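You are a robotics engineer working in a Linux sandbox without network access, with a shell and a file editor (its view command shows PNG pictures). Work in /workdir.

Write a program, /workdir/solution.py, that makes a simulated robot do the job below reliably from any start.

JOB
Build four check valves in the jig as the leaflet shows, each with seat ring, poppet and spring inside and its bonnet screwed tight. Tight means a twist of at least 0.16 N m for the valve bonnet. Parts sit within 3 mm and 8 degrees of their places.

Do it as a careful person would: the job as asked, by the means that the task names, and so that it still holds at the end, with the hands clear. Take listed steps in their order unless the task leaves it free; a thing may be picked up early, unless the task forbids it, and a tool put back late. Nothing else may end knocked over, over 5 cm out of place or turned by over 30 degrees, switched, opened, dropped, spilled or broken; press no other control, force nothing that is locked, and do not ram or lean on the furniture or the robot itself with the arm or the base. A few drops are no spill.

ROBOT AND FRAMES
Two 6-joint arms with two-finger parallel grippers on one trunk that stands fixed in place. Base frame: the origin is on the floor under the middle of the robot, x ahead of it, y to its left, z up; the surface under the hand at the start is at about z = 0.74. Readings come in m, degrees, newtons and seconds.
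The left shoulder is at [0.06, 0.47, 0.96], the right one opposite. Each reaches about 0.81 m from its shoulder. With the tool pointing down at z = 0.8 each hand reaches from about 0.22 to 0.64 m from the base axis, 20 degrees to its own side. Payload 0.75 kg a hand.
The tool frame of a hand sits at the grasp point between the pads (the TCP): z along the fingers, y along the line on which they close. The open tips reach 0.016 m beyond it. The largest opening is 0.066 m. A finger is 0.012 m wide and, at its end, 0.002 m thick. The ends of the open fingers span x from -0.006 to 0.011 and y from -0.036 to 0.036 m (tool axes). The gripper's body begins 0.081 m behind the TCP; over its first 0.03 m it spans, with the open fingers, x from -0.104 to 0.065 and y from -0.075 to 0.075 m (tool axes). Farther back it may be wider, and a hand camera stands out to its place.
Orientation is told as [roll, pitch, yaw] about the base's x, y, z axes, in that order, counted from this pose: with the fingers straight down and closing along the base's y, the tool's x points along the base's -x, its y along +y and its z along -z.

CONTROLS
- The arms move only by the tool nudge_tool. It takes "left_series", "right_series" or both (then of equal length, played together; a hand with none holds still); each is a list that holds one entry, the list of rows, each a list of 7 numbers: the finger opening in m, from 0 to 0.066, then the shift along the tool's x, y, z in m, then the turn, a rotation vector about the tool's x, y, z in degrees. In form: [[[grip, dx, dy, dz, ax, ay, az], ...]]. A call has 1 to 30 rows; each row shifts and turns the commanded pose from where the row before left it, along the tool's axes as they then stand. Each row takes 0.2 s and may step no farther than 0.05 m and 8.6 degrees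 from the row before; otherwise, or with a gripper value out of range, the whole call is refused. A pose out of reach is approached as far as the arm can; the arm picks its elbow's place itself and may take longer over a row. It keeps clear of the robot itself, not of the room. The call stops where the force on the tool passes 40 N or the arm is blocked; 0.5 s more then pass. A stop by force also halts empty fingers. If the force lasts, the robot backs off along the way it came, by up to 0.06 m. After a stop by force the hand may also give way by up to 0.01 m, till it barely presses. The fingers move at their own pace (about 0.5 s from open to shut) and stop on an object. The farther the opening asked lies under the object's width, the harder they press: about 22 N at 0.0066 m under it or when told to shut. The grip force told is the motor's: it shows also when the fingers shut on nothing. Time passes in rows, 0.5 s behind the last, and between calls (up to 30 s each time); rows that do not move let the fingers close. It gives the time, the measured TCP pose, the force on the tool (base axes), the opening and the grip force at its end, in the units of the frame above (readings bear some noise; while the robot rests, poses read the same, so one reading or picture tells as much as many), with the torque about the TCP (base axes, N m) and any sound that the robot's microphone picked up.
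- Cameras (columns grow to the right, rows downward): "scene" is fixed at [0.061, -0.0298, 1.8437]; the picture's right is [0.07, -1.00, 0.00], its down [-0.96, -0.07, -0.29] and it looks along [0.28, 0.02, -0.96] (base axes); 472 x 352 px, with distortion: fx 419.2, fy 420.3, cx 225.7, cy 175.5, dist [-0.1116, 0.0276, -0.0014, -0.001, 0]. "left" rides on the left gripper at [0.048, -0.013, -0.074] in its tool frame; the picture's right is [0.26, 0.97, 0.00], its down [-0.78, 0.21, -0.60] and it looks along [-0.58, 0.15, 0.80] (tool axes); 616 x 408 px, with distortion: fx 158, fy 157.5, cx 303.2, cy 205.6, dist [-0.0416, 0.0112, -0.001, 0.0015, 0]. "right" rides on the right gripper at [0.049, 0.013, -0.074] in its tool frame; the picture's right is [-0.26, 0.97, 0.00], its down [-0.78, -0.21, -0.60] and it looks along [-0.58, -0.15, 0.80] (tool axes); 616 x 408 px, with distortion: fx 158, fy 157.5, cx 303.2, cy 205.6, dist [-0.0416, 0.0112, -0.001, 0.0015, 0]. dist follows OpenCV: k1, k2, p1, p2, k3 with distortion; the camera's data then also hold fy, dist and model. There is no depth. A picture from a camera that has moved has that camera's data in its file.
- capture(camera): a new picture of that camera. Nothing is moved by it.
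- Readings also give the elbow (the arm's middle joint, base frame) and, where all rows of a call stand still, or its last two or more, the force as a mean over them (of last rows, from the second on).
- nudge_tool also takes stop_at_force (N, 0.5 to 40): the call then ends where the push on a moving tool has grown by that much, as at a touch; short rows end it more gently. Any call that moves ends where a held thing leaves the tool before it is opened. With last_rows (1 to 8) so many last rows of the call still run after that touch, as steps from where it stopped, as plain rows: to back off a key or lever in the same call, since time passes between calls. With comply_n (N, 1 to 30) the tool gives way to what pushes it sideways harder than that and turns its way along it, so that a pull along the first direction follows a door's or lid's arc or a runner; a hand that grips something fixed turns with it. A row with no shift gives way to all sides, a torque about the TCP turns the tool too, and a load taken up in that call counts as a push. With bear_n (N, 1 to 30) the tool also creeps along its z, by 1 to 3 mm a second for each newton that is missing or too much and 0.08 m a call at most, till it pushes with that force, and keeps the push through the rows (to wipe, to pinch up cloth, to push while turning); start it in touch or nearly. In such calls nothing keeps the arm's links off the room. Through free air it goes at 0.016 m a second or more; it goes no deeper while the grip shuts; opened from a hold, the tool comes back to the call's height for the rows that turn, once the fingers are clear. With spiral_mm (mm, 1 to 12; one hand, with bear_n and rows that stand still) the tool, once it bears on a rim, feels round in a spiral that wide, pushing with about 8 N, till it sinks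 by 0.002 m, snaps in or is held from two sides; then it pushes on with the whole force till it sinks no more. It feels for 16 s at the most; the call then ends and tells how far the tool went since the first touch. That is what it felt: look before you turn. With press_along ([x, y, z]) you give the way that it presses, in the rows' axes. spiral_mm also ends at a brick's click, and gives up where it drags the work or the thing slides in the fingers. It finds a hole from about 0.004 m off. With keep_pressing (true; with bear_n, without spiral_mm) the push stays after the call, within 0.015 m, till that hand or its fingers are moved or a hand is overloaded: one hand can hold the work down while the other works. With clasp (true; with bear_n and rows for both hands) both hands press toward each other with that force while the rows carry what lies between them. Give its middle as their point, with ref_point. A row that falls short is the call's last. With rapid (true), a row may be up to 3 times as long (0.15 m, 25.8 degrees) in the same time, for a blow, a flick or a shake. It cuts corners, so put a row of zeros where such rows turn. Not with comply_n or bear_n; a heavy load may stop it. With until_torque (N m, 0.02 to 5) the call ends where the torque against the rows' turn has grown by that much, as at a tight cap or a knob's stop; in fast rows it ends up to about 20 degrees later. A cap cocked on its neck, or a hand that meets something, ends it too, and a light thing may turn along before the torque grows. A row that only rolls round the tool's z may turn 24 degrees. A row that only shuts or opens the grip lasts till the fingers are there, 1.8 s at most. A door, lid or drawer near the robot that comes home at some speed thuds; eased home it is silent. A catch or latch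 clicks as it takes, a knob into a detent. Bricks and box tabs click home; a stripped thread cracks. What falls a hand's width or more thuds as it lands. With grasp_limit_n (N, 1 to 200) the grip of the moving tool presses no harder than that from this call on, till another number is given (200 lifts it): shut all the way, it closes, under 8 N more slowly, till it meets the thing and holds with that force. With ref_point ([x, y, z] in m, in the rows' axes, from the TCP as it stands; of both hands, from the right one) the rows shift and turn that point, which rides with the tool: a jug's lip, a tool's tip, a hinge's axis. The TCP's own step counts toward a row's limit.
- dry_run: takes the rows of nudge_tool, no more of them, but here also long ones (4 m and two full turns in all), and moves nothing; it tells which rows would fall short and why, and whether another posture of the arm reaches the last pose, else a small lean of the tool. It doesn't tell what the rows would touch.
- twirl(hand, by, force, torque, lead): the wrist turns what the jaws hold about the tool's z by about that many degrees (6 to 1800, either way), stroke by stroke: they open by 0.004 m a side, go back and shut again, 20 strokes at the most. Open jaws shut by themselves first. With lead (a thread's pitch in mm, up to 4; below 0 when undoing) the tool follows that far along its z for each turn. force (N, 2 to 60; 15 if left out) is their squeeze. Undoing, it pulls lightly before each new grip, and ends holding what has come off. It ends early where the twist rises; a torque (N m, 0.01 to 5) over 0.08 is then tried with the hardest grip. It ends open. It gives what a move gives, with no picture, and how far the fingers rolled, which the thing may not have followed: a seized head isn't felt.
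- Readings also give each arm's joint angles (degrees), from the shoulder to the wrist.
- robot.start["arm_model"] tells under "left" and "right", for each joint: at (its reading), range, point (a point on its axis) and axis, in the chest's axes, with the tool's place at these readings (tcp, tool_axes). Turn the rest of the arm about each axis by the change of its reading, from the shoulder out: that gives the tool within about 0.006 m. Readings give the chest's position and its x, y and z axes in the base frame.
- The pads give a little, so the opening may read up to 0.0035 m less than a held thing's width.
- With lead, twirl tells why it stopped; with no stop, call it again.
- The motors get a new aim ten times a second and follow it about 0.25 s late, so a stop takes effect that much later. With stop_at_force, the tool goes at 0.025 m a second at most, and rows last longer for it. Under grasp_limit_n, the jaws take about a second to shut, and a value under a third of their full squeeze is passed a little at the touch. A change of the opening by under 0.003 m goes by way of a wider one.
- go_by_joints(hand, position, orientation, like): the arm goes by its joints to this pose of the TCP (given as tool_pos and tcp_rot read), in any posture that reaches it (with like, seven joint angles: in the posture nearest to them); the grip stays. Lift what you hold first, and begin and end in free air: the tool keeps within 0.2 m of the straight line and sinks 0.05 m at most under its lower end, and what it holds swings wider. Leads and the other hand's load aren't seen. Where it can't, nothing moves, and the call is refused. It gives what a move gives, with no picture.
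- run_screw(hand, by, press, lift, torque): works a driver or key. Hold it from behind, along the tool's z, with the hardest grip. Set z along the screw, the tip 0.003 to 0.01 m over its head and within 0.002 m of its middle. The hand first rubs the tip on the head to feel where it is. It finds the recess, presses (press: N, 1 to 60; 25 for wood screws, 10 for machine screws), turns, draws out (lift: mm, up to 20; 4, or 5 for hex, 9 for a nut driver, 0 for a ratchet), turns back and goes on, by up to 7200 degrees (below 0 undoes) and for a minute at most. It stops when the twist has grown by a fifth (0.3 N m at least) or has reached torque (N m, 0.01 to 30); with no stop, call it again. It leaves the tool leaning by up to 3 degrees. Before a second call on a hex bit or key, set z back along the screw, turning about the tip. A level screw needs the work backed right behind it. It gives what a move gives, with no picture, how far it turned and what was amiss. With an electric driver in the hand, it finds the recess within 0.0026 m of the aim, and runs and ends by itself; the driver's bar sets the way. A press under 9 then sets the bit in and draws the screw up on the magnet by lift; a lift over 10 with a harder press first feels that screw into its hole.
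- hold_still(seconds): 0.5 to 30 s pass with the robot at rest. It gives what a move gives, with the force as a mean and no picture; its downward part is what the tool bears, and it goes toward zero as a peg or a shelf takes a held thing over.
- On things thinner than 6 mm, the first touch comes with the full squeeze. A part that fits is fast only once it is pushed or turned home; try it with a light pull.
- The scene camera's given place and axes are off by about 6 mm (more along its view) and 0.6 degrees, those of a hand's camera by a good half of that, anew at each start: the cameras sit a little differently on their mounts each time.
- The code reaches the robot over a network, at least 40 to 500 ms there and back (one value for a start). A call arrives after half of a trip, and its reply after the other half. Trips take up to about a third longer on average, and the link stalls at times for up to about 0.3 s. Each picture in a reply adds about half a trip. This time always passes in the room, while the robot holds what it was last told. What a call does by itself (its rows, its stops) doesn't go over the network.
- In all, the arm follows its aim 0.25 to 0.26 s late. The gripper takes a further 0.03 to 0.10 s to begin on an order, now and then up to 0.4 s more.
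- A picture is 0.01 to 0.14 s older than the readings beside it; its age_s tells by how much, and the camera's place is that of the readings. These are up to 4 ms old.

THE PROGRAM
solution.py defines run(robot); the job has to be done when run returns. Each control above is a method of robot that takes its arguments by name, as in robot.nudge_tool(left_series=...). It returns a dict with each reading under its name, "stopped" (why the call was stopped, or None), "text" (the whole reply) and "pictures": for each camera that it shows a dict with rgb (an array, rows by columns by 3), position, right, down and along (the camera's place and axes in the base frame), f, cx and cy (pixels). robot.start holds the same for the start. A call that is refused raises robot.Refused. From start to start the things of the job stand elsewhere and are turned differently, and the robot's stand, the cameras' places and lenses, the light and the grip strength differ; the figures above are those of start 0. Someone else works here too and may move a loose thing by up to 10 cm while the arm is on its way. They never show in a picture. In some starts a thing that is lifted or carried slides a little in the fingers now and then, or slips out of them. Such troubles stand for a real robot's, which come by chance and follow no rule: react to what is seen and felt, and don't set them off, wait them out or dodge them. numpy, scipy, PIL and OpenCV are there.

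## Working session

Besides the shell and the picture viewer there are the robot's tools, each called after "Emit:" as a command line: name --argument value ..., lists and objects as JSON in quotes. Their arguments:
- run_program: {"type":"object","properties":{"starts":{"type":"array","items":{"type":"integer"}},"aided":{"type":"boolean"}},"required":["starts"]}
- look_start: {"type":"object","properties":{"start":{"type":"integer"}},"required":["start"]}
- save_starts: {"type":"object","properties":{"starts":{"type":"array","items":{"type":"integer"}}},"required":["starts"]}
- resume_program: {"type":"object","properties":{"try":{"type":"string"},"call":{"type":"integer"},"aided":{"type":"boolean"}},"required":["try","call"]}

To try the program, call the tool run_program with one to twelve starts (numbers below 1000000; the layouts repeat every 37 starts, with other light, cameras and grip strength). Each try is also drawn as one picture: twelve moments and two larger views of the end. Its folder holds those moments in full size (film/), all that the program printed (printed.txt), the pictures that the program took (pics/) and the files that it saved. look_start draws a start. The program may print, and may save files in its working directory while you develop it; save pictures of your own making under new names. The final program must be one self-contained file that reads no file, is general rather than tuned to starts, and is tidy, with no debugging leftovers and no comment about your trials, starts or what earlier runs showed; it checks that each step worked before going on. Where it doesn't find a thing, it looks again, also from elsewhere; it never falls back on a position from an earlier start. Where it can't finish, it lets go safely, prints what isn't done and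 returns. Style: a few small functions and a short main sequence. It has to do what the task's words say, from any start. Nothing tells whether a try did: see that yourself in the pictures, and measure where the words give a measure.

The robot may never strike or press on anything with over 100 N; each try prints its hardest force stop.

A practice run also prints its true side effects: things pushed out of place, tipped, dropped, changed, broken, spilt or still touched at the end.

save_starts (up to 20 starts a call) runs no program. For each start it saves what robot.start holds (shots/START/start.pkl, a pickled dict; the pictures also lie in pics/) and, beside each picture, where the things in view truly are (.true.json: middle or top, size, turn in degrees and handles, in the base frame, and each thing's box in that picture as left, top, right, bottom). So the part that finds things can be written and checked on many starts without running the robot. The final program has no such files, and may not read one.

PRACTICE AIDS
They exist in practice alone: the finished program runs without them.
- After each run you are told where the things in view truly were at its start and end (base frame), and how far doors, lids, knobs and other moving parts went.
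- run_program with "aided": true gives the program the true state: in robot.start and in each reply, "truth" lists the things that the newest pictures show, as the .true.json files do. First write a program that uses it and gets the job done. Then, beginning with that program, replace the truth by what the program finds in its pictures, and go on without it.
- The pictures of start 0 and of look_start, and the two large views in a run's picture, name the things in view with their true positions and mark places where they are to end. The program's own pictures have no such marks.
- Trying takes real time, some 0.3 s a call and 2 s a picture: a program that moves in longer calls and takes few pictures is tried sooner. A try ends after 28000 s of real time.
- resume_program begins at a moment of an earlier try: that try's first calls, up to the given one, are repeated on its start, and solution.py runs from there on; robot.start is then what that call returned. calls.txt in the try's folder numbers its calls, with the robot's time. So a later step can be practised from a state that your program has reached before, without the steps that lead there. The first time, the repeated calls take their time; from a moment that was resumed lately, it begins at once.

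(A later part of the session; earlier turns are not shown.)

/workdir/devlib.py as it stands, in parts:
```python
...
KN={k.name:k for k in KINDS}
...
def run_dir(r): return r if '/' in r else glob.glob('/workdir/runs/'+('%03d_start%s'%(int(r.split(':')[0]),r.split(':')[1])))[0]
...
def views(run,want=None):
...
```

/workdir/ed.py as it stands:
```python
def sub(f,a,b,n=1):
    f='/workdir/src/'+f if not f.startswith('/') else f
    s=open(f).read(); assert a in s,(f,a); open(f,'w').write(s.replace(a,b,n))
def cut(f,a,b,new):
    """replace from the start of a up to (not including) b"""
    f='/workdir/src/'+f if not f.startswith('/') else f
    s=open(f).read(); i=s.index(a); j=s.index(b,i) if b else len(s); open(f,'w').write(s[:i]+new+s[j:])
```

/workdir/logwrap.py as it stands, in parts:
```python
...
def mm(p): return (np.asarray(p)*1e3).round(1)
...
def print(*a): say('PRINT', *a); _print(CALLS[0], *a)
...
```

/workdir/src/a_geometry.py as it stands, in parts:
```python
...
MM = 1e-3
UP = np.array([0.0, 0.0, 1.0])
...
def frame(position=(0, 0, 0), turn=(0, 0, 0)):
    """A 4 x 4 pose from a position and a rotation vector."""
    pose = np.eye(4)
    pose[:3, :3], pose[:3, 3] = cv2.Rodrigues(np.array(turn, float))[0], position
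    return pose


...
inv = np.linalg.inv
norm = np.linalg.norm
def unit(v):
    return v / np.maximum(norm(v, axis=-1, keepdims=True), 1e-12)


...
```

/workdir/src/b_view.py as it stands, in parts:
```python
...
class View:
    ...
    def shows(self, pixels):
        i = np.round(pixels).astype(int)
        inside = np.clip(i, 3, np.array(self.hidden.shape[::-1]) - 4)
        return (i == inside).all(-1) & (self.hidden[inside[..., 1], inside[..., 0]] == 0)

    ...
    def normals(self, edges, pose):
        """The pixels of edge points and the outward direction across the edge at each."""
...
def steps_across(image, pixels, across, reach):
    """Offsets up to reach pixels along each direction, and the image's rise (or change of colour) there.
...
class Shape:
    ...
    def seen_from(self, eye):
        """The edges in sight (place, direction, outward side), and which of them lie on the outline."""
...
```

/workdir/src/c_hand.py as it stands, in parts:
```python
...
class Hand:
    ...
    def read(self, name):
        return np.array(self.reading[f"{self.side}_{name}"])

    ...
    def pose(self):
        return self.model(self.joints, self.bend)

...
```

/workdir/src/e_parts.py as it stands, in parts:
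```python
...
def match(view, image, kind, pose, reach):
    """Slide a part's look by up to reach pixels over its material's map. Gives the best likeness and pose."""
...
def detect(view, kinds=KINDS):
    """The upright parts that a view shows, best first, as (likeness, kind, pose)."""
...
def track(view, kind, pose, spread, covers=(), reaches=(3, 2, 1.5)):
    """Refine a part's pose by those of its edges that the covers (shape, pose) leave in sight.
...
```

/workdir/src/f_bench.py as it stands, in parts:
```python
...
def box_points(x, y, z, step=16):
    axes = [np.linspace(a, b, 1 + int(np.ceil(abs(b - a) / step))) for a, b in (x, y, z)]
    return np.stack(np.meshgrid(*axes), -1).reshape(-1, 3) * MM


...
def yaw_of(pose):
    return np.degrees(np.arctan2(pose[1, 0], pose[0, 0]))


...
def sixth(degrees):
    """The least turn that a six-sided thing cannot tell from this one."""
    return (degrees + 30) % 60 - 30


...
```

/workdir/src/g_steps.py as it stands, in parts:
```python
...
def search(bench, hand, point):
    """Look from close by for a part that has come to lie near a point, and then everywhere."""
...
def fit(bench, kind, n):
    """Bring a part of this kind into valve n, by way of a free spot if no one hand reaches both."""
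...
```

View /workdir/v/a.png

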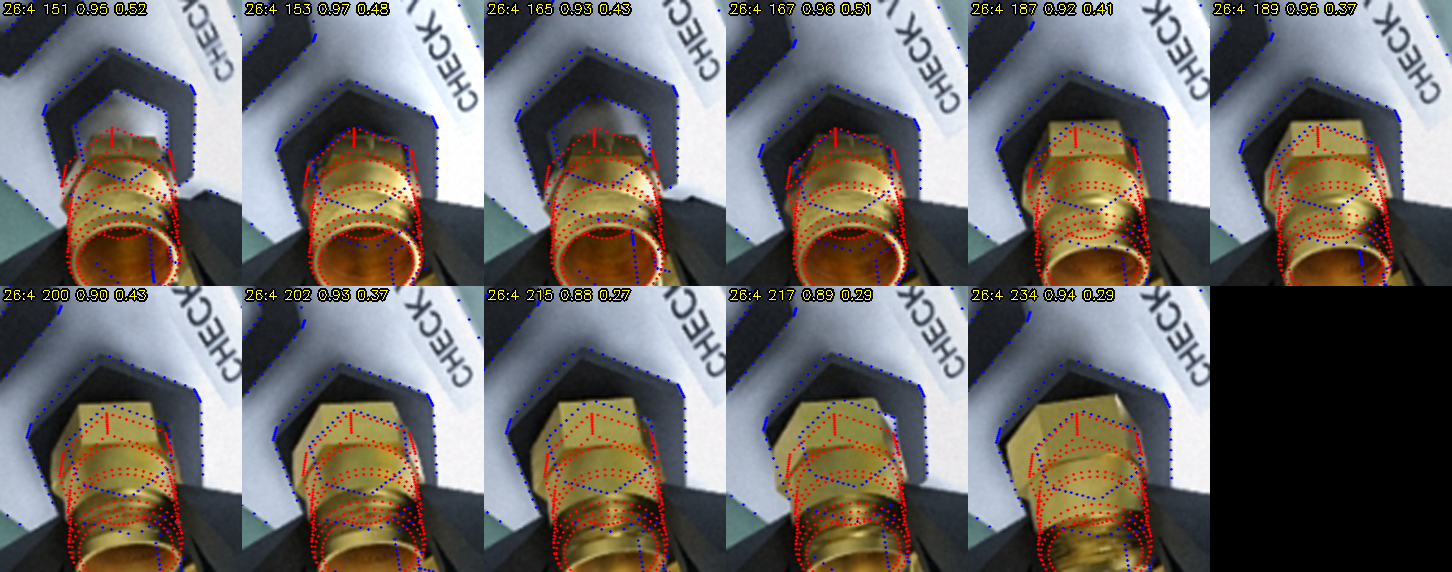

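```bash
cd /workdir && cat > ds.py <<'E'
from devlib import *
import re
def picks(run):
    """episodes: kind, planned pose, loose calls, load calls"""
    out=[]; ep=None
    for l in open(run_dir(run)+'/log.txt'):
        m=re.match(r'(\d+)  pick (body|seat ring|poppet|spring|bonnet) (\w+) .*\[\s*(\S+)\s+(\S+)\s+(\S+?)\s*\] yaw (\S+)',l)
        if m: ep=dict(run=run,call=int(m[1]),kind=m[2],side=m[3],pose=frame(np.array([float(m[i]) for i in (4,5,6)])*MM,np.radians(float(m[7]))*UP),loose=[],load=[],ok=False); out.append(ep); continue
        w=l.split()
        if ep is None or len(w)<2 or not w[0].isdigit(): continue
        if w[1]=='loose' or 'no longer where' in l: ep['loose'].append(int(w[0]))
        if w[1]=='load': ep['load'].append(int(w[0]))
        if w[1]=='gripped': ep['ok']=True
        if w[1]=='CONFIRM': ep['confirm']=int(w[0]); ep['nest']=int(re.search(r' (\d) \[',l)[1])
        if w[1] in('CONFIRM','STEP') or 'no longer where' in l: ep=None
    return out
def truth_of(v,kind,p):
    T=[t for t in v.truth or [] if kind in t['name'] and norm(np.array(t['centre'][:2])-p[:2])<.03]
    return min(T,key=lambda t:norm(np.array(t['centre'][:2])-p[:2])) if T else None
def fitted(v,kind): return [(v.pose@n[2],n[3]) for n in v.notes if n[0]=='fit' and n[1]==kind]
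RUNS=['24:7','24:2','24:9','25:7']+['26:%d'%s for s in (0,1,3,4,5,6)]
E
cat > t52.py <<'E'
from ds import *
def score(view,kind,pose,only=None):
    seen=inv(view.pose)@pose; edges,outline=kind.shape.seen_from(inv(seen)[:3,3])
    pixels,across=view.normals(edges,seen); ok=view.shows(pixels)
    o,rise=steps_across(view.rgb,pixels[ok],across[ok],1)
    s=rise[:,1:-1].max(1)
    return [np.sum(np.minimum(s/c,1)-b) for c,b in ((50,.3),(25,.4),(15,.5))]
Y=np.arange(0,60,3); E={}
for run in RUNS:
    P=[e for e in picks(run) if e['kind'] in('body','bonnet') and e['ok']]
    V={v.call:v for v in views(run,{c for e in P for c in e['loose']+e['load'][:2]})}
    for e in P:
        k=KN[e['kind']]; o=''; tot=0
        for c in e['loose'][:3]+e['load'][:2]:
            v=V[c]; pose=fitted(v,k.name)[0][0]; t=truth_of(v,k.name,pose[:3,3])
            if not t: continue
            S=np.array([score(v,k,pose@frame(turn=np.radians(t['yaw']-yaw_of(pose)+y)*UP)) for y in Y]); tot=tot+S
            o+=' | %5.1f:%s'%(sixth(yaw_of(pose)-t['yaw']),' '.join('%3d'%x for x in sixth(Y[S.argmax(0)])))
        if o: print(run,e['call'],k.name,o,'  ALL',sixth(Y[tot.argmax(0)]))
E
time python t52.py
```

```text
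24:7 58 body  |   1.0:  0   0   0 |   0.7: -3   3   3 |   0.9:  0   0  -3 |   1.5:  3  -3  -3 |   1.4:  3   0  -3   ALL [ 0 -3 -3]
24:7 124 body  |   0.4:  3   3   3 |   0.9: -3   3   0 |   1.1:  3   3   3 |   1.1:  0  -3   3 |   1.1:  3  -3   3   ALL [3 3 3]
24:7 172 body  |  -3.4:  9   9   9 |  -1.6:  6   6   9 |  -0.6:  6   6   9 |  -0.5:  3  -3   6 |   0.8:  3   3   6   ALL [6 6 9]
24:7 194 body  |   0.9:  0   0   0 |   0.6:  0   0   0 |   0.5:  0   0   0 |   1.3:  0   0   0 |   0.5:  0   0   0   ALL [0 0 0]
24:7 436 body  |   1.8:  3   0   3 |   1.3:  3   3   3 |   1.5:  3   3   3 |   1.1:  3   3   3 |   1.2:  3   3   6   ALL [3 3 3]
24:2 58 body  |  -2.9: -9 -12 -12 |  -1.9: -9  -9  -9 |  -1.4:  0 -12 -12 |  -0.7:  0  -3 -12 |   0.6: -3  -3   3   ALL [  0 -12 -12]
24:2 91 body  |  -1.1:  0   0   0 |  -1.0:  0   0   0 |  -0.9: -3   0  -3 |  -0.7:  0   0   0 |  -0.5:  0   0   0   ALL [0 0 0]
24:2 118 body  |  -0.4:  3   3   6 |  -0.5:  3   3   3 |  -0.5:  3   3   3 |  -0.4:  3   3   3 |  -0.4:  3   3   3   ALL [3 3 3]
24:2 147 body  |  -0.9: -6  -6  -6 |  -0.7: -6  -6  -6 |  -0.7: -6  -6   0 |  -0.6: -3  -6  -6 |  -0.2: -3  -3  -6   ALL [-6 -6 -6]
24:9 58 body  |   0.8: -3  -3  -6 |   0.5:  0   0  -6 |   0.6:  0   0   0   ALL [0 0 0]
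24:9 71 body  |   0.9:  3   3   0 |   0.6:  0   0   0 |   0.6:  0   3   3 |  -0.2: -3  -3   3 |   0.1:  3   3   3   ALL [0 3 3]
24:9 102 body  |   0.6:  3   3   0 |   0.7:  3   0   0 |   0.7:  0   0   3 |   0.8:  3   3  -3 |   1.0:  3   3   0   ALL [3 3 0]
24:9 161 body  |   1.6:  3   3   9 |   1.7:  6   6   6 |   1.5:  6   6   9 |   1.0:  6   6   6 |   1.0:  9  18  18   ALL [6 6 9]
25:7 58 body  |   0.8:  0   0  -9 |   0.9:  0   3  -3 |   1.0:  0   0   0 |   1.0:  0   0   0 |   1.0:  3   0   0   ALL [0 0 0]
25:7 105 body  |   0.6:  6   3   3 |   0.9: -3  -3  -3 |   1.1:  0   0   0 |   1.5:  0   0   0 |   1.0:  0   0  -3   ALL [0 0 0]
25:7 132 body  |  -2.4: -9  -9 -15 |  -0.9:-12 -12 -12 |  -0.4:  0   0 -12 |   0.7:  3  -6   3 |   0.8:  0   0  24   ALL [  0 -12 -12]
25:7 155 body  |   1.3: 18   6   6 |   0.9:  6   6   6 |   1.0:  6   6   6 |   0.9:  6   3   3 |   0.6:  6   6   6   ALL [6 6 6]
26:0 109 body  |   0.5:  6   3  -3 |   0.1:  0   0   0 |   0.0:  0   0   0 |  -0.1:  0   0   0 |  -0.7:  3  -3   0   ALL [0 0 0]
26:0 143 body  |  -0.8:  0   0  -3 |   0.1:  0   0   0 |   0.0:  0   0   0 |   0.0:  3   0  -3 |  -0.7: -3  -3  -3   ALL [ 0  0 -3]
26:0 180 body  |  -0.2:  6   6   0 |  -0.4:  6   6   0 |  -0.5:  0   0   0 |  -1.2: -3   0  -3 |  -0.9: -3  -3   0   ALL [0 0 0]
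26:0 210 body  |  -0.7: -6  -3  -3 |  -0.5: -6  -3  -3 |  -0.6: -3  -3  -3 |  -0.4: -3  -3  -3 |  -0.5: -3  -3  -3   ALL [-3 -3 -3]
26:0 233 body  |  -0.1: 15  15  15 |   0.3: 12  12  12 |   0.2:  3   3   0 |  -0.1:  0   0   0 |  -0.7:  0   0  -6   ALL [0 0 0]
26:1 131 body  |   3.2:  3  -3   3 |   1.3:  3   3   0 |   0.6:  3   3   3 |   0.3:  0   3  -3 |  -0.1:  6  -3  -3   ALL [ 3  3 -3]
26:1 158 body  |  -0.3:  0  15   9 |  -0.0:  0   3   0 |  -0.1:  3   3   0 |   0.8:  3   0   0 |   0.4:  0   0   3   ALL [0 0 0]
26:1 199 body  |   0.6:  0  -3  -3 |   0.6: -3  -3  -3 |   0.3:  0   0   0 |  -0.3: -3  -3  -3 |   0.5:  3   3   0   ALL [0 0 0]
26:1 227 body  |   0.8:  3   3   3 |   0.4:  3   3   3 |   0.7: -3   3   3 |   0.6:  3   3   3 |  -0.4:  3   3   0   ALL [3 3 3]
26:1 254 body  |   0.6:  3   3   3 |  -0.0:  0   0   0 |  -0.2:  0   0   0 |  -0.1:  3   3   3 |  -0.2:  3   3   3   ALL [3 3 3]
26:1 277 body  |  -1.2: -6  -3   0 |  -0.5: -3   0   0 |   0.1: -3   3   3 |   0.7:  3   0   0 |   0.8:  3  -3  -3   ALL [-3 -3  0]
26:3 98 body  |   0.3: -9  -9  -9 |   0.5:  0  -9  -9 |   0.4:  3   0   0 |   0.2:  3   0   0 |   0.2:  0   0  -9   ALL [ 0  0 -9]
26:3 127 body  |   1.9: -3   6   6 |   1.5:  0   3   3 |   0.9: -3   3   3 |   0.6:  3   3   3 |  -0.3:  3   3   3   ALL [3 3 3]
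26:3 157 body  |   0.3:  0   3   3 |  -0.3:  0   3   0 |  -0.1:  0   0   0 |  -0.1:  0   0  -3 |  -0.3: -3  -3  -3   ALL [0 0 0]
26:3 186 body  |   0.3:  0   0   0 |   0.4:  0   3   3 |   0.3:  0   0   0 |  -0.1:  0   0   0 |   0.6:  0   0   0   ALL [0 0 0]
26:3 210 body  |  -0.3: -3  -3   0 |   0.5:  3   3   3 |   0.4:  0   0   0 |   0.4:  0   0   3 |   0.2:  0   3  -3   ALL [0 3 3]
26:4 83 body  |  -0.4:  3   3   3 |  -0.6:  6   3   3 |  -0.7:  3   3   3 |  -0.7:  3   3   3 |  -0.7:  3   3   3   ALL [3 3 3]
26:4 108 body  |  -1.2:  0   0  -3 |  -1.2: -3  -3  -3 |  -0.9: -3   0   0 |  -0.6:  0   0   0 |  -1.0:  0   0   0   ALL [0 0 0]
26:4 137 body  | -19.3: -3  -3  -3 | -18.8:  0   0   0 | -18.6:  0   0   0 | -19.6:  0   0  -3 | -20.0:  3   3   0   ALL [0 0 0]
26:4 287 body  |  -0.5:  3   3   0 |  -0.4:  3   0   3 |  -0.7:  0   0   3 |  -0.9: -3   0   0 |  -3.6:  0   0   0   ALL [0 0 0]
26:4 321 body  |  -1.0: -3   3   3 |  -1.4: -3  -3  -3 |  -1.4: -3  -3  -3 |  -1.3: -3  -3  -3 |  -1.6: -3  -3  -3   ALL [-3 -3 -3]
26:4 343 body  |  -1.5:  3   0   0 |  -0.7:  0   0   0 |  -0.7: -3   0   0 |  -0.8:  0   0   3 |  -1.4:  0   3   3   ALL [0 0 0]
26:4 371 body  |  -1.2:  0   0   0 |  -0.9: -3  -3  -3 |  -1.0:  0   0  -3 |  -1.3: -3  -3  -3 |  -1.7:  0   0  -6   ALL [-3 -3 -3]
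26:4 392 body  | -18.9: -3   0  -3 | -19.4:  0   0   0 | -19.3: -3  -3   0 | -19.0: -3  -3   0 | -18.4:  0   0   0   ALL [0 0 0]
26:4 518 body  |  -0.3: 15  15  18 |  -0.7: 27  27  27 |  -0.8: 15  15  15 |  -1.0: -3  -3   0 |  -0.7: -3   3   3   ALL [ -3   0 -21]
26:5 114 body  |   0.8:  0   0   0 |   0.2:  3  -3  -3 |   0.3:  0   0   0 |  -0.5: -3   0  -3 |   0.5: -3   3  -6   ALL [0 0 0]
26:5 141 body  |  -0.2:  6   6   9 |   0.3:  9   9   9 |   0.1:  0   9   9 |   0.7:  0   9   9 |   0.2:  6   6   6   ALL [9 9 9]
26:5 172 body  |  -0.7:  0   0   0 |  -0.5: -3  -3  -3 |  -0.5:  0   0  -3 |  -0.3:  0   0   0 |   0.1:  0   0   0   ALL [0 0 0]
26:5 196 body  |  -0.9:  0   0   0 |  -0.1:  0   0   0 |  -0.1:  0   0   0 |  -0.3: -3   0   0 |  -0.6:  0   0   0   ALL [0 0 0]
26:5 220 body  |  -0.3:  6   6   6 |  -0.2:  0   0   0 |  -0.0:  3   3   0 |  -0.9:  3   3   3 |  -0.5: -3  -3  -3   ALL [3 3 3]
26:6 113 body  |  -0.6:  3   3   3 |  -0.4: -3   0   3 |  -0.1: -3  -3   3 |  -0.5:  3   3   3 |  -0.7: -3  -3  -3   ALL [3 3 3]
26:6 140 body  |  -0.3:  6   6   9 |   0.3:  3   3   3 |   0.5:  6   6   6 |   0.9:  6   6   6 |   0.3:  6   6   6   ALL [6 6 6]
26:6 165 body  |  -2.6: -3  -3  -3 |  -0.7: -3  -3  -3 |  -0.3: -3  -3  -3 |  -1.1: -6  -3  -3 |  -0.3: -3  -3  -3   ALL [-3 -3 -3]
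26:6 198 body  |  -0.5:  0   3   0 |  -0.5:  0   0   0 |  -0.2:  0   0  -3 |   0.1:  0   0   0 |  -0.2:  0   0  -6   ALL [0 0 0]
26:6 230 body  |   1.7:  3   3   3 |   0.9:  3   3  -3 |   0.5:  3   0   3 |  -0.3:  0   0   0 |  -0.2:  0   0   0   ALL [3 3 3]
real	0m23.778s
user	0m23.424s
sys	0m0.367s
```

```bash
cd /workdir && cat > t53.py <<'E'
from ds import *
rng=np.random.default_rng(0); R=[]
for run in RUNS:
    P=[e for e in picks(run) if e['kind'] in('body','bonnet') and e['ok']]
    V={v.call:v for v in views(run,{c for e in P for c in e['loose']+e['load'][:2]})}
    for e in P:
        k=KN[e['kind']]; o=''
        for i,c in enumerate(e['loose'][:3]+e['load'][:2]):
            v=V[c]; pose=fitted(v,k.name)[0][0]; t=truth_of(v,k.name,pose[:3,3])
            if not t: continue
            ph=rng.uniform(0,60)
            F=[track(v,k,pose@frame(turn=np.radians(ph+y)*UP),[1,1,1,0,0,15]) for y in range(0,60,12)]
            err=np.array([sixth(yaw_of(p)-t['yaw']) for p,s in F]); sh=np.array([s for p,s in F]); b=sh.argmax()
            good=sh[abs(err)<4].max(initial=0); bad=sh[abs(err)>8].max(initial=0)
            R.append((i,err[b],good,bad))
            if abs(err[b])>4 or good-bad<.03: print(run,c,i,err.round(),sh.round(2))
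R=np.array(R)
for i in range(5):
    m=R[:,0]==i; print(i,m.sum(),np.sum(abs(R[m,1])>4),np.percentile(R[m,2]-R[m,3],[0,10,50]))
E
time python t53.py
```

```text
26:3 213 0 [ -7.   0.  11.  28. -14.] [0.47 0.52 0.51 0.48 0.49]
0 52 0 [0.0155 0.0724 0.102 ]
1 52 0 [0.0462 0.0762 0.1133]
2 52 0 [0.0871 0.0982 0.1358]
3 51 0 [0.0582 0.1334 0.1807]
4 51 0 [0.0896 0.1226 0.1771]
real	0m28.865s
user	0m28.792s
sys	0m0.252s
```

```bash
cd /workdir && for s in 0 1 3 4 5 6; do python - $s <<'E'
import sys,re,numpy as np
kind=None; n=0
for l in open('/workdir/runs/026_start%s/log.txt'%sys.argv[1]):
    if ' pick ' in l: kind=l.split()[2]; i=0; n+=1
    if 'lower from' in l: i=9
    m=re.search(r'load \[(.*?)\] change \[(.*?)\] \[(.*?)\] (\S+) w (\S+)',l)
    if m:
        i+=1; d=np.array(m[2].split(),float); t=re.search(r'tilt (\d+)',l)
        if i>1 and i<9 and (np.abs(d).max()>1.5 or (t and int(t[1])>3) or float(m[4])<.45): print(sys.argv[1],kind,i,l.strip()[:140])
print(sys.argv[1],n,'picks')
E
done; grep -h "heard" runs/026*/log.txt | cut -c1-100
```

```text
0 28 picks
1 spring 2 673    load [ 2.3 -0.6  4.3] change [-0.   0.4 -5.4] [0.4 0.  0. ] 0.74 w 14.0 T[-6.5 -1.3] z[59. 80.] tilt 0 yaw 56.0
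1 bonnet 2 703    load [2.3 0.  1.7] change [ 0.2 -0.1 -3.1] [-0.3 -0.7 -0. ] 0.71 w 33.5
1 23 picks
3 21 picks
4 poppet 2 785    load [ 0.2 -0.3  1.6] change [ 0.5 -0.  -2.1] [-0.2 -0.7  0. ] 0.59 w 8.6 T[-11.    8.8] z[51. 77.] tilt 1 yaw -104.0
4 27 picks
5 24 picks
6 25 picks
108    ! nudge_tool None ['heard: thud, thud, thud, thud']
97    ! nudge_tool None ['heard: thud, thud']
113    ! nudge_tool None ['heard: thud']
```

```bash
cd /workdir && for k in body "seat ring" poppet spring; do echo "== $k"; grep -h "CONFIRM $k" runs/026*/log.txt | sed -E 's/.*CONFIRM [a-z ]+[0-9] \[ *(\S+) +(\S+) +(\S+) *\] yaw \S+ tilt \S+ (\S+) ?(T.*z\[ *(\S+) .*tilt (\S+).*)?/\3:\4(\6,\7)/' | tr '\n' ' '; echo; done; grep -c "settle" runs/026*/log.txt; grep -h "settle False" runs/026*/log.txt | tr '\n' ';' | tr -s ' ' | cut -c1-1500
```

```text
== body
0.:0.57(0.,0) 0.1:0.54(0.,0) -0.1:0.53(0.,0) -0.3:0.60(0.,0) 0.7:0.66(0.,0) 0.2:0.59(0.,0) 0.3:0.54(0.,0) -0.3:0.55(0.,0) -0.2:0.61(0.,0) -0.:0.54(0.,0) -0.5:0.57(0.,0) -0.2:0.68(0.,0) 0.7:0.63(0.,0) 0.3:0.66(0.,0) -0.2:0.59(0.,0) -0.3:0.56(0.,0) -0.2:0.62(0.,0) -0.2:0.65(0.,0) -0.5:0.61(0.,0) 0.6:0.61(0.,0) -0.:0.61(0.,0) -0.4:0.71(0.,0) -0.1:0.49(0.,0) -0.3:0.56(0.,0) 
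== seat ring
14.:0.68(14.,0) 14.2:0.75(14.,0) 14.1:0.54(14.,0) 14.2:0.52(14.,0) 14.8:0.73(14.,0) 14.7:0.76(14.,0) 14.8:0.79(14.,0) 14.1:0.79(14.,0) 14.2:0.80(14.,0) 15.3:0.69(14.,0) 14.5:0.71(14.,0) 14.3:0.58(14.,0) 14.7:0.69(14.,0) 14.1:0.71(14.,0) 14.2:0.64(14.,0) 14.4:0.74(14.,0) 14.4:0.64(14.,0) 14.5:0.63(14.,0) 14.7:0.91(14.,0) 15.3:0.73(14.,0) 15.:0.79(14.,0) 14.:0.74(14.,0) 14.5:0.73(14.,0) 15.3:0.53(14.,0) 
== poppet
21.8:0.73(22.,0) 22.2:0.59(22.,0) 22.9:0.67(22.,0) 23.5:0.75(22.,0) 21.5:0.70(22.,0) 21.9:0.74(22.,0) 21.8:0.58(22.,0) 22.1:0.55(22.,0) 22.8:0.60(22.,0) 22.5:0.51(22.,0) 23.:0.70(22.,0) 22.7:0.67(22.,0) 22.:0.68(22.,0) 21.6:0.69(22.,0) 22.5:0.62(22.,0) 23.5:0.67(22.,0) 22.5:0.71(22.,0) 22.4:0.61(22.,0) 22.:0.65(22.,0) 22.5:0.67(22.,0) 
== spring
27.9:0.74(28.,0) 27.4:0.57(28.,0) 27.1:0.64(28.,0) 27.7:0.74(28.,0) 28.5:0.67(28.,0) 27.4:0.66(28.,0) 27.4:0.49(28.,0) 27.5:0.67(28.,0) 27.5:0.76(28.,0) 27.1:0.36(28.,0) 27.8:0.53(28.,0) 26.8:0.69(28.,0) 27.7:0.70(28.,0) 
runs/026_start0/log.txt:7
runs/026_start1/log.txt:5
runs/026_start3/log.txt:5
runs/026_start4/log.txt:9
runs/026_start5/log.txt:1
runs/026_start6/log.txt:5
554 settle False 10 [-0.5 -1. 0.1];101 settle False 10 [ 0.7 -0.5 1.3];112 settle False 10 [-0.2 -0.2 -1.1];186 settle False 10 [0.3 0.4 2.7];302 settle False 10 [0.9 1.4 2. ];595 settle False 10 [0.5 0.3 2.2];648 settle False 10 [2.7 1.6 2.9];668 settle False 10 [2.7 1.5 3. ];688 settle False 10 [2.7 1.6 3.1];
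```

```bash
cd /workdir && cat >> src/e_parts.py <<'E'


def locate(view, kind, guesses, spread, covers=()):
    """Track a part from several guesses. Gives the fit that finds most of its edges, the first if it is as good."""
    fits = [track(view, kind, guess, spread, covers) for guess in guesses]
    return max(fits, key=lambda fit: fit[1] + 0.04 * (fit is fits[0]))


def turned(kind, pose):
    """A pose, and for a six-sided part the other ways that it may be turned."""
    return [pose @ frame(turn=yaw * UP) for yaw in np.radians(range(0, 60 if kind.six_sided else 1, 12))]
E
cat > t54.py <<'E'
from ds import *
def seq(V,e,k,multi):
    pose=e['pose']; out=[]
    for i,c in enumerate(e['loose'][:3]):
        v=V[c]; doubt=(4,2,1)[i]
        if i==0: pose=e['det']
        G=[pose]
        if multi:
            G=turned(k,pose)
            if i<2: G+=[frame([x*MM,y*MM,0])@pose for x in (-3,0,3) for y in (-3,0,3) if x or y]
        pose,s=locate(v,k,G,[doubt,doubt,min(doubt,3),0,0,(15 if multi else 2*doubt)*k.six_sided]); out.append((pose,s))
    return out
R={}
for run in RUNS[4:]:
    P=[e for e in picks(run) if e['loose']]
    V={v.call:v for v in views(run,{c for e in P for c in e['loose']})}
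    for e in P:
        k=KN[e['kind']]; v=V[e['loose'][0]]
        e['det']=next((p for _,kk,p in detect(v,[k]) if norm(p[:2,3]-e['pose'][:2,3])<.02),e['pose'])
        t=truth_of(v,k.name,e['pose'][:3,3]); there=t is not None and t['tilt']<10
        a,b=seq(V,e,k,0),seq(V,e,k,1)
        if e['ok'] and len(a)==3:
            R.setdefault(k.name,[]).append([[norm(x[i][0][:3,3]-x[2][0][:3,3])*1e3 for i in (0,1)]+[s for p,s in x] for x in (a,b)])
        if not e['ok'] or norm(a[-1][0][:3,3]-b[-1][0][:3,3])>1*MM: print(run,e['call'],k.name,'ok' if e['ok'] else 'FAIL','there' if there else 'gone',e['det'] is not e['pose'],[round(s,2) for p,s in a],[round(s,2) for p,s in b],mm(b[-1][0][:3,3]-a[-1][0][:3,3]))
for k,r in R.items():
    r=np.array(r); print(k,len(r),'max err',r[:,:,:2].max(0).round(1).tolist(),'min share',r[:,:,2:].min(0).round(2).tolist())
E
time python t54.py | sed 's/np.float64//g'
```

```text
26:0 86 spring ok there True [(0.68), (0.77), (0.77)] [(0.76), (0.79), (0.77)] [ 0.9 -0.7 -0.5]
26:0 496 spring ok there True [(0.59), (0.82), (0.88)] [(0.97), (0.94), (0.94)] [ 0.7  0.4 -0.6]
26:0 526 spring ok there True [(0.71), (0.79), (0.88)] [(0.79), (0.9), (0.91)] [ 1.   0.1 -1. ]
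26:0 562 spring FAIL gone False [(0.1)] [(0.18)] [ 0.6  3.3 -0.7]
26:0 662 spring FAIL there False [(0.35), (0.21)] [(0.59), (0.62)] [-0.7  6.  -0.5]
26:0 680 spring FAIL there False [(0.26), (0.28)] [(0.59), (0.62)] [-2.1  6.3 -0.1]
26:0 689 spring FAIL there False [(0.32), (0.29)] [(0.6), (0.51)] [3.1 3.  1.7]
26:0 704 spring FAIL there False [(0.36), (0.31)] [(0.54), (0.53)] [3.6 2.6 1.1]
26:0 713 spring FAIL there False [(0.38), (0.28)] [(0.6), (0.55)] [ 1.2  4.2 -0.3]
26:0 728 spring FAIL there False [(0.37), (0.27)] [(0.67), (0.79)] [ 1.6  2.8 -2.1]
26:0 737 spring FAIL there False [(0.42), (0.28)] [(0.58), (0.63)] [-2.2  5.4 -0.6]
26:0 752 spring FAIL there False [(0.35), (0.29)] [(0.53), (0.62)] [ 1.6  3.6 -1.5]
26:0 761 spring FAIL there False [(0.32)] [(0.64)] [ 0.5  3.8 -0.3]
26:0 768 spring FAIL there False [(0.31), (0.23)] [(0.62), (0.53)] [0.3 3.2 0.7]
26:0 783 spring FAIL there False [(0.38), (0.31)] [(0.76), (0.65)] [ 1.4  4.  -1.4]
26:1 407 seat ring FAIL there True [(0.7)] [(0.7)] [0. 0. 0.]
26:1 459 poppet FAIL gone False [(0.03)] [(0.03)] [0. 0. 0.]
26:1 558 spring ok there True [(0.78), (0.76), (0.87)] [(0.78), (0.85), (0.91)] [ 1.2  0.9 -1.3]
26:1 650 spring FAIL there False [(0.19)] [(0.41)] [4.1 4.3 0.1]
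26:1 658 spring ok there False [(0.41), (0.42), (0.53)] [(0.67), (0.83), (0.82)] [-0.1  3.4 -2.8]
26:3 78 spring ok there True [(0.71), (0.83), (0.83)] [(0.85), (0.85), (0.9)] [ 1.   0.9 -0.5]
26:3 624 spring FAIL gone False [(0.18)] [(0.18)] [0. 0. 0.]
26:4 283 body FAIL gone False [(0.22)] [(0.25)] [-2.7  2.9  0.1]
26:4 633 seat ring FAIL there True [(0.79), (0.71), (0.37)] [(0.79), (0.71), (0.37)] [0. 0. 0.]
26:4 653 seat ring FAIL there True [(0.76), (0.65), (0.3)] [(0.76), (0.65), (0.3)] [0. 0. 0.]
26:4 673 seat ring FAIL there True [(0.77), (0.66), (0.38)] [(0.77), (0.66), (0.38)] [0. 0. 0.]
26:5 167 body FAIL gone True [(0.47)] [(0.48)] [ 0.1  0.  -0.1]
26:5 423 poppet FAIL there True [(0.65), (0.42)] [(0.65), (0.56)] [ 3.  -1.2 -0.4]
26:5 432 poppet FAIL there True [(0.6), (0.43)] [(0.68), (0.71)] [-4.   1.2  3.1]
26:5 441 poppet FAIL there True [(0.66), (0.37)] [(0.66), (0.57)] [ 2.9 -0.6 -0.9]
26:5 450 poppet FAIL there True [(0.58), (0.45), (0.35)] [(0.66), (0.65), (0.66)] [-3.4  1.8  2.4]
26:5 461 poppet FAIL there True [(0.66), (0.41)] [(0.66), (0.58)] [ 2.6 -0.7 -0.4]
26:5 470 poppet FAIL there True [(0.6), (0.51), (0.42)] [(0.68), (0.72), (0.59)] [-3.6  1.4  2.6]
26:5 481 poppet FAIL there True [(0.6), (0.35)] [(0.6), (0.6)] [ 3.  -1.  -0.7]
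26:5 490 poppet FAIL there True [(0.66), (0.41)] [(0.66), (0.61)] [ 1.8 -0.4  0.9]
26:5 499 poppet FAIL there True [(0.61), (0.43)] [(0.68), (0.67)] [ 0.  -0.   1.8]
26:5 508 poppet FAIL there True [(0.63), (0.45), (0.43)] [(0.63), (0.54), (0.44)] [ 3.4 -0.9 -1.7]
26:5 519 poppet FAIL there True [(0.62), (0.36)] [(0.71), (0.65)] [-2.4  1.2  1.9]
26:5 528 poppet FAIL there True [(0.65), (0.37)] [(0.65), (0.56)] [ 2.9 -0.9 -0.5]
26:6 84 spring ok there True [(0.55), (0.6), (0.62)] [(0.74), (0.71), (0.83)] [ 2.  -0.7 -1. ]
26:6 454 poppet FAIL gone False [(0.04)] [(0.09)] [-1.9 -3.2  0.3]
26:6 557 poppet FAIL gone False [(0.31)] [(0.46)] [-4.   1.4 -0.6]
26:6 659 poppet FAIL gone False [(0.28)] [(0.4)] [ 2.2  2.6 -0.1]
26:6 761 poppet FAIL gone False [(0.28)] [(0.4)] [ 2.8  2.3 -0.3]
26:6 863 poppet FAIL gone False [(0.3)] [(0.38)] [ 0.   3.7 -0.5]
26:6 965 poppet FAIL gone False [(0.31)] [(0.43)] [-1.8  0.1  0.5]
26:6 1067 poppet FAIL gone False [(0.24)] [(0.37)] [-0.7 -3.3 -0.9]
26:6 1169 poppet FAIL gone False [(0.3)] [(0.39)] [ 2.4  2.9 -1. ]
26:6 1271 poppet FAIL gone False [(0.36)] [(0.42)] [ 3.  -0.2 -0.2]
26:6 1373 poppet FAIL gone False [(0.29)] [(0.41)] [-3.4  3.7 -0.1]
26:6 1475 poppet FAIL gone False [(0.27)] [(0.37)] [-3.3  2.6 -0.5]
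26:6 1577 poppet FAIL gone False [(0.31)] [(0.4)] [ 0.3 -2.2 -0.5]
spring 16 max err [[2.3, 0.8], [2.7, 0.6]] min share [[0.41, 0.42, 0.53], [0.66, 0.64, 0.63]]
body 35 max err [[1.7, 0.6], [1.6, 0.6]] min share [[0.54, 0.53, 0.52], [0.55, 0.55, 0.58]]
seat ring 28 max err [[1.7, 0.5], [1.7, 0.5]] min share [[0.65, 0.61, 0.48], [0.65, 0.61, 0.48]]
poppet 22 max err [[1.8, 0.8], [1.8, 0.8]] min share [[0.68, 0.69, 0.64], [0.68, 0.69, 0.64]]
bonnet 2 max err [[1.1, 0.5], [1.1, 0.5]] min share [[0.74, 0.75, 0.7], [0.74, 0.76, 0.7]]
real	1m19.185s
user	1m18.390s
sys	0m0.740s
```

```bash
cd /workdir && python - <<'E'
s=open('t54.py').read()
s=s.replace("if i<2: G+=[frame([x*MM,y*MM,0])@pose for x in (-3,0,3) for y in (-3,0,3) if x or y]","""ray=unit(pose[:3,3]+k.height/2*UP-v.pose[:3,3]); side=unit(np.cross(ray,UP))
            if multi==1 and i<2: G+=[frame([x*MM,y*MM,0])@pose for x in (-3,0,3) for y in (-3,0,3) if x or y]
            if multi==2: G+=[frame((x*ray+y*side)*MM*doubt)@pose for x in (-1,0,1) for y in (-.8,0,.8) if x or y]""").replace("seq(V,e,k,0),seq(V,e,k,1)","seq(V,e,k,1),seq(V,e,k,2)").replace("doubt=(4,2,1)[i]","doubt=(4,2.5,1.2)[i]")
open('t54.py','w').write(s)
E
time python t54.py | sed 's/np.float64//g' | grep -v "gone False"
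```

```text
26:0 86 spring ok there True [(0.76), (0.79), (0.77)] [(0.91), (0.77), (0.78)] [ 0.9 -0.8 -0.6]
26:0 331 seat ring ok there True [(0.73), (0.67), (0.73)] [(0.73), (0.74), (0.71)] [ 0.6 -0.7 -1. ]
26:0 438 poppet ok there True [(0.73), (0.73), (0.72)] [(0.69), (0.77), (0.75)] [ 0.4 -0.6 -0.9]
26:0 662 spring FAIL there False [(0.59), (0.59)] [(0.35), (0.33)] [ 1.8 -4.   0.9]
26:0 680 spring FAIL there False [(0.59), (0.62)] [(0.51), (0.47)] [ 4.3 -2.9  2. ]
26:0 689 spring FAIL there False [(0.6), (0.53)] [(0.64), (0.49)] [-2.8  1.8  0.2]
26:0 704 spring FAIL there False [(0.54), (0.5)] [(0.64), (0.53)] [-1.3  0.8 -1.9]
26:0 713 spring FAIL there False [(0.6), (0.58)] [(0.58), (0.54)] [ 0.2 -0.1  1. ]
26:0 728 spring FAIL there False [(0.67), (0.82)] [(0.58), (0.44)] [-1.2  1.   3.9]
26:0 737 spring FAIL there False [(0.58), (0.67)] [(0.62), (0.5)] [ 1.5 -1.1  2.7]
26:0 752 spring FAIL there False [(0.53), (0.83)] [(0.58), (0.51)] [ 2.  -0.9  0.7]
26:0 761 spring FAIL there False [(0.64)] [(0.59)] [-0.6  0.5  3. ]
26:0 768 spring FAIL there False [(0.62), (0.53)] [(0.58), (0.5)] [-0.2  0.1  2.3]
26:0 783 spring FAIL there False [(0.76), (0.79)] [(0.64), (0.55)] [ 0.2 -0.1  2.5]
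26:1 307 seat ring ok there True [(0.72), (0.61), (0.53)] [(0.72), (0.67), (0.55)] [ 0.7  0.5 -0.8]
26:1 337 seat ring ok there True [(0.82), (0.79), (0.69)] [(0.82), (0.79), (0.74)] [ 0.5 -0.6 -0.7]
26:1 407 seat ring FAIL there True [(0.7)] [(0.7)] [0. 0. 0.]
26:1 411 seat ring ok there True [(0.65), (0.65), (0.59)] [(0.69), (0.7), (0.68)] [ 1.  -0.4 -1.3]
26:1 588 spring ok there False [(0.77), (0.71), (0.55)] [(0.91), (0.85), (0.82)] [ 1.9  1.1 -1.6]
26:1 617 spring ok there True [(0.66), (0.79), (0.85)] [(0.72), (0.87), (0.9)] [ 1.  -0.2 -1.3]
26:1 650 spring FAIL there False [(0.41)] [(0.37)] [-0.7 -5.3 -4.2]
26:1 658 spring ok there False [(0.67), (0.88), (0.85)] [(0.41), (0.54), (0.54)] [ 0.1 -1.5  4.7]
26:3 270 seat ring ok there True [(0.7), (0.6), (0.5)] [(0.74), (0.63), (0.57)] [ 1.3  1.3 -1.8]
26:3 441 poppet ok there True [(0.68), (0.69), (0.69)] [(0.68), (0.74), (0.76)] [-0.9 -0.5  1.1]
26:4 546 seat ring ok there True [(0.67), (0.67), (0.6)] [(0.67), (0.67), (0.66)] [ 0.7  0.5 -0.6]
26:4 633 seat ring FAIL there True [(0.79), (0.7), (0.37)] [(0.84), (0.77), (0.39)] [-0.4 -0.5  0.9]
26:4 653 seat ring FAIL there True [(0.76), (0.67), (0.29)] [(0.8), (0.77), (0.58)] [1.4 0.3 0.4]
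26:4 673 seat ring FAIL there True [(0.77), (0.66), (0.37)] [(0.83), (0.67), (0.44)] [-0.9 -1.   1.9]
26:4 693 seat ring ok there True [(0.81), (0.65), (0.6)] [(0.85), (0.66), (0.61)] [-0.1 -0.6  0.8]
26:4 856 spring ok there True [(0.68), (0.88), (0.86)] [(0.76), (0.94), (0.91)] [ 0.9  0.1 -1.3]
26:5 167 body FAIL gone True [(0.48)] [(0.48)] [0. 0. 0.]
26:5 310 seat ring ok there True [(0.72), (0.74), (0.52)] [(0.77), (0.71), (0.59)] [ 1.2  0.5 -1.4]
26:5 423 poppet FAIL there True [(0.65), (0.66)] [(0.74), (0.75)] [-6.   2.4  3.1]
26:5 432 poppet FAIL there True [(0.68), (0.71)] [(0.75), (0.7)] [-0.2  0.1  0.1]
26:5 441 poppet FAIL there True [(0.66), (0.59)] [(0.73), (0.7)] [-5.7  2.2  3. ]
26:5 450 poppet FAIL there True [(0.66), (0.66), (0.68)] [(0.7), (0.72), (0.67)] [-0.6  0.2  0.4]
26:5 461 poppet FAIL there True [(0.66), (0.61)] [(0.74), (0.7)] [-5.4  2.2  2.8]
26:5 470 poppet FAIL there True [(0.68), (0.73), (0.61)] [(0.72), (0.72), (0.6)] [-0.1  0.   0.1]
26:5 481 poppet FAIL there True [(0.6), (0.6)] [(0.68), (0.69)] [-5.9  2.2  3.1]
26:5 490 poppet FAIL there True [(0.66), (0.63)] [(0.7), (0.73)] [-5.8  2.3  3.1]
26:5 499 poppet FAIL there True [(0.68), (0.65)] [(0.75), (0.6)] [-4.4  1.8  2. ]
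26:5 508 poppet FAIL there True [(0.63), (0.6), (0.5)] [(0.72), (0.78), (0.69)] [-2.6  1.1  1.5]
26:5 519 poppet FAIL there True [(0.71), (0.69)] [(0.72), (0.7)] [-0.1  0.1  0.1]
26:5 528 poppet FAIL there True [(0.65), (0.58)] [(0.77), (0.67)] [-5.8  2.2  3.1]
26:6 58 seat ring ok there True [(0.71), (0.61), (0.55)] [(0.71), (0.66), (0.58)] [ 1.   0.3 -0.7]
26:6 84 spring ok there True [(0.74), (0.72), (0.86)] [(0.69), (0.86), (0.87)] [ 2.7 -1.3 -2.9]
26:6 259 seat ring ok there True [(0.78), (0.7), (0.68)] [(0.82), (0.73), (0.69)] [ 0.7 -0.6 -0.8]
26:6 329 seat ring ok there True [(0.73), (0.68), (0.64)] [(0.73), (0.78), (0.71)] [ 0.6 -0.7 -1.1]
spring 16 max err [[2.5, 0.7], [3.4, 1.3]] min share [[0.66, 0.71, 0.55], [0.41, 0.54, 0.54]]
body 35 max err [[1.9, 0.7], [1.5, 1.4]] min share [[0.55, 0.56, 0.6], [0.64, 0.62, 0.6]]
seat ring 28 max err [[2.3, 0.7], [3.6, 1.6]] min share [[0.65, 0.6, 0.5], [0.67, 0.62, 0.55]]
poppet 22 max err [[2.0, 0.8], [3.3, 1.0]] min share [[0.68, 0.68, 0.69], [0.68, 0.68, 0.71]]
bonnet 2 max err [[1.2, 0.5], [1.2, 0.5]] min share [[0.74, 0.76, 0.7], [0.74, 0.76, 0.7]]
real	2m26.836s
user	2m26.309s
sys	0m0.618s
```

```bash
cd /workdir && python - <<'E'
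from ed import *
cut('e_parts.py','def locate','def turned','''def locate(view, kind, guesses, spread, covers=()):
    """Track a part from several guesses. Gives the fit that finds most of its edges, near the first guess if as good."""
    fits = [track(view, kind, guess, spread, covers) for guess in guesses]
    return max(fits, key=lambda fit: fit[1] - 15 * norm(fit[0][:3, 3] - guesses[0][:3, 3]))


''')
s=open('t54.py').read()
s=s.replace("if multi==2: G+=[frame((x*ray+y*side)*MM*doubt)@pose for x in (-1,0,1) for y in (-.8,0,.8) if x or y]","d=(3.5,3,0)[i]\n            if multi==2 and d: G+=[frame(p)@pose for p in box_points((-d,d),(-d,d),(-d*.7,d*.7),d)]").replace("if not e['ok'] or norm(a[-1][0][:3,3]-b[-1][0][:3,3])>1*MM","if not e['ok'] or norm(a[-1][0][:3,3]-b[-1][0][:3,3])>1.3*MM")
open('t54.py','w').write(s)
E
time python t54.py | sed 's/np.float64//g'
```

```text
26:0 562 spring FAIL gone False [(0.18)] [(0.1)] [-0.6 -3.3  0.7]
26:0 662 spring FAIL there False [(0.59), (0.59)] [(0.58), (0.83)] [ 3.6 -2.4 -1.9]
26:0 680 spring FAIL there False [(0.59), (0.62)] [(0.79), (0.82)] [ 3.5 -2.5 -1.9]
26:0 689 spring FAIL there False [(0.6), (0.53)] [(0.82), (0.83)] [-1.   0.6 -3.9]
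26:0 704 spring FAIL there False [(0.54), (0.5)] [(0.79), (0.86)] [-0.5  0.2 -4.4]
26:0 713 spring FAIL there False [(0.6), (0.58)] [(0.83), (0.86)] [ 0.6 -0.4 -1.8]
26:0 728 spring FAIL there False [(0.67), (0.82)] [(0.82), (0.86)] [ 0.4 -0.3 -0.3]
26:0 737 spring FAIL there False [(0.58), (0.67)] [(0.74), (0.78)] [ 3.2 -2.4 -1.6]
26:0 752 spring FAIL there False [(0.53), (0.83)] [(0.74), (0.85)] [ 0.1 -0.  -0.2]
26:0 761 spring FAIL there False [(0.64)] [(0.85)] [ 0.1 -0.  -2.8]
26:0 768 spring FAIL there False [(0.62), (0.53)] [(0.76), (0.83)] [ 0.5 -0.5 -3.1]
26:0 783 spring FAIL there False [(0.76), (0.79)] [(0.81), (0.85)] [ 0.8 -0.5 -0.6]
26:1 407 seat ring FAIL there True [(0.7)] [(0.7)] [0. 0. 0.]
26:1 411 seat ring ok there True [(0.65), (0.65), (0.59)] [(0.71), (0.71), (0.67)] [ 0.8 -0.3 -1. ]
26:1 459 poppet FAIL gone False [(0.03)] [(0.03)] [0. 0. 0.]
26:1 617 spring ok there True [(0.66), (0.79), (0.85)] [(0.72), (0.87), (0.88)] [ 0.8 -0.2 -1.1]
26:1 650 spring FAIL there False [(0.4)] [(0.79)] [ 0.8  7.7 -3.4]
26:3 78 spring ok there True [(0.85), (0.87), (0.85)] [(0.86), (0.87), (0.88)] [-1.1 -1.1  0.5]
26:3 270 seat ring ok there True [(0.7), (0.6), (0.5)] [(0.76), (0.63), (0.52)] [ 0.7  0.6 -1. ]
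26:3 441 poppet ok there True [(0.68), (0.69), (0.69)] [(0.68), (0.74), (0.77)] [-1.1 -0.6  1.4]
26:3 624 spring FAIL gone False [(0.18)] [(0.26)] [-0.5 -3.5 -2.6]
26:4 283 body FAIL gone False [(0.23)] [(0.23)] [0. 0. 0.]
26:4 633 seat ring FAIL there True [(0.79), (0.7), (0.37)] [(0.84), (0.74), (0.39)] [-0.2 -0.3  0.5]
26:4 653 seat ring FAIL there True [(0.76), (0.67), (0.29)] [(0.8), (0.76), (0.56)] [ 0.7 -0.3  1.5]
26:4 673 seat ring FAIL there True [(0.77), (0.66), (0.37)] [(0.8), (0.67), (0.37)] [-0.2 -0.3  0.4]
26:4 693 seat ring ok there True [(0.81), (0.65), (0.6)] [(0.88), (0.68), (0.56)] [-0.  -0.8  1. ]
26:5 167 body FAIL gone True [(0.5)] [(0.5)] [0. 0. 0.]
26:5 423 poppet FAIL there True [(0.65), (0.66)] [(0.65), (0.67)] [-1.4  0.5  0.8]
26:5 432 poppet FAIL there True [(0.68), (0.71)] [(0.75), (0.69)] [-0.2  0.1  0.2]
26:5 441 poppet FAIL there True [(0.66), (0.59)] [(0.66), (0.7)] [-5.5  2.1  2.9]
26:5 450 poppet FAIL there True [(0.66), (0.66), (0.68)] [(0.72), (0.68), (0.7)] [-0.1  0.   0.1]
26:5 461 poppet FAIL there True [(0.66), (0.61)] [(0.74), (0.7)] [-5.4  2.2  2.8]
26:5 470 poppet FAIL there True [(0.68), (0.73), (0.61)] [(0.71), (0.75), (0.57)] [-0.9  0.4  0.6]
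26:5 481 poppet FAIL there True [(0.6), (0.6)] [(0.6), (0.64)] [-1.1  0.1  0.6]
26:5 490 poppet FAIL there True [(0.66), (0.63)] [(0.76), (0.74)] [-6.2  2.3  3.4]
26:5 499 poppet FAIL there True [(0.61), (0.63)] [(0.73), (0.66)] [-1.7  0.7  1.2]
26:5 508 poppet FAIL there True [(0.63), (0.61), (0.4)] [(0.72), (0.75), (0.61)] [-6.4  2.1  3.6]
26:5 519 poppet FAIL there True [(0.71), (0.69)] [(0.73), (0.69)] [-0.2  0.1  0.1]
26:5 528 poppet FAIL there True [(0.65), (0.58)] [(0.79), (0.68)] [-5.8  2.2  3.1]
26:6 84 spring ok there True [(0.74), (0.72), (0.86)] [(0.67), (0.85), (0.77)] [ 2.3 -1.1 -2.5]
26:6 454 poppet FAIL gone False [(0.09)] [(0.11)] [-0.1 -0.2 -0.1]
26:6 557 poppet FAIL gone False [(0.46)] [(0.44)] [ 4.2 -0.5 -2.9]
26:6 659 poppet FAIL gone False [(0.4)] [(0.44)] [-0.2  0.2  0.2]
26:6 761 poppet FAIL gone False [(0.4)] [(0.4)] [-2.4 -2.4 -2.8]
26:6 863 poppet FAIL gone False [(0.38)] [(0.38)] [-0.9 -3.8 -2.9]
26:6 965 poppet FAIL gone False [(0.43)] [(0.44)] [ 1.2 -0.5 -2.1]
26:6 1067 poppet FAIL gone False [(0.37)] [(0.41)] [ 4.3  2.9 -2.2]
26:6 1169 poppet FAIL gone False [(0.39)] [(0.45)] [ 0.9 -7.   2.3]
26:6 1271 poppet FAIL gone False [(0.42)] [(0.42)] [-0.2  0.6  1.7]
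26:6 1373 poppet FAIL gone False [(0.41)] [(0.44)] [-0.   0.2  0.1]
26:6 1475 poppet FAIL gone False [(0.37)] [(0.42)] [6.7 0.3 0.4]
26:6 1577 poppet FAIL gone False [(0.4)] [(0.48)] [-3.5 -0.6 -2.3]
spring 16 max err [[2.5, 0.7], [4.9, 0.7]] min share [[0.66, 0.71, 0.55], [0.67, 0.81, 0.72]]
body 35 max err [[1.8, 0.7], [1.4, 1.0]] min share [[0.55, 0.58, 0.59], [0.65, 0.63, 0.59]]
seat ring 28 max err [[2.3, 0.7], [4.2, 0.6]] min share [[0.65, 0.6, 0.5], [0.68, 0.63, 0.5]]
poppet 22 max err [[2.0, 0.8], [3.6, 0.7]] min share [[0.68, 0.69, 0.69], [0.68, 0.7, 0.72]]
bonnet 2 max err [[1.2, 0.5], [1.2, 0.6]] min share [[0.74, 0.76, 0.7], [0.77, 0.76, 0.71]]
real	4m14.684s
user	4m13.892s
sys	0m0.593s
```

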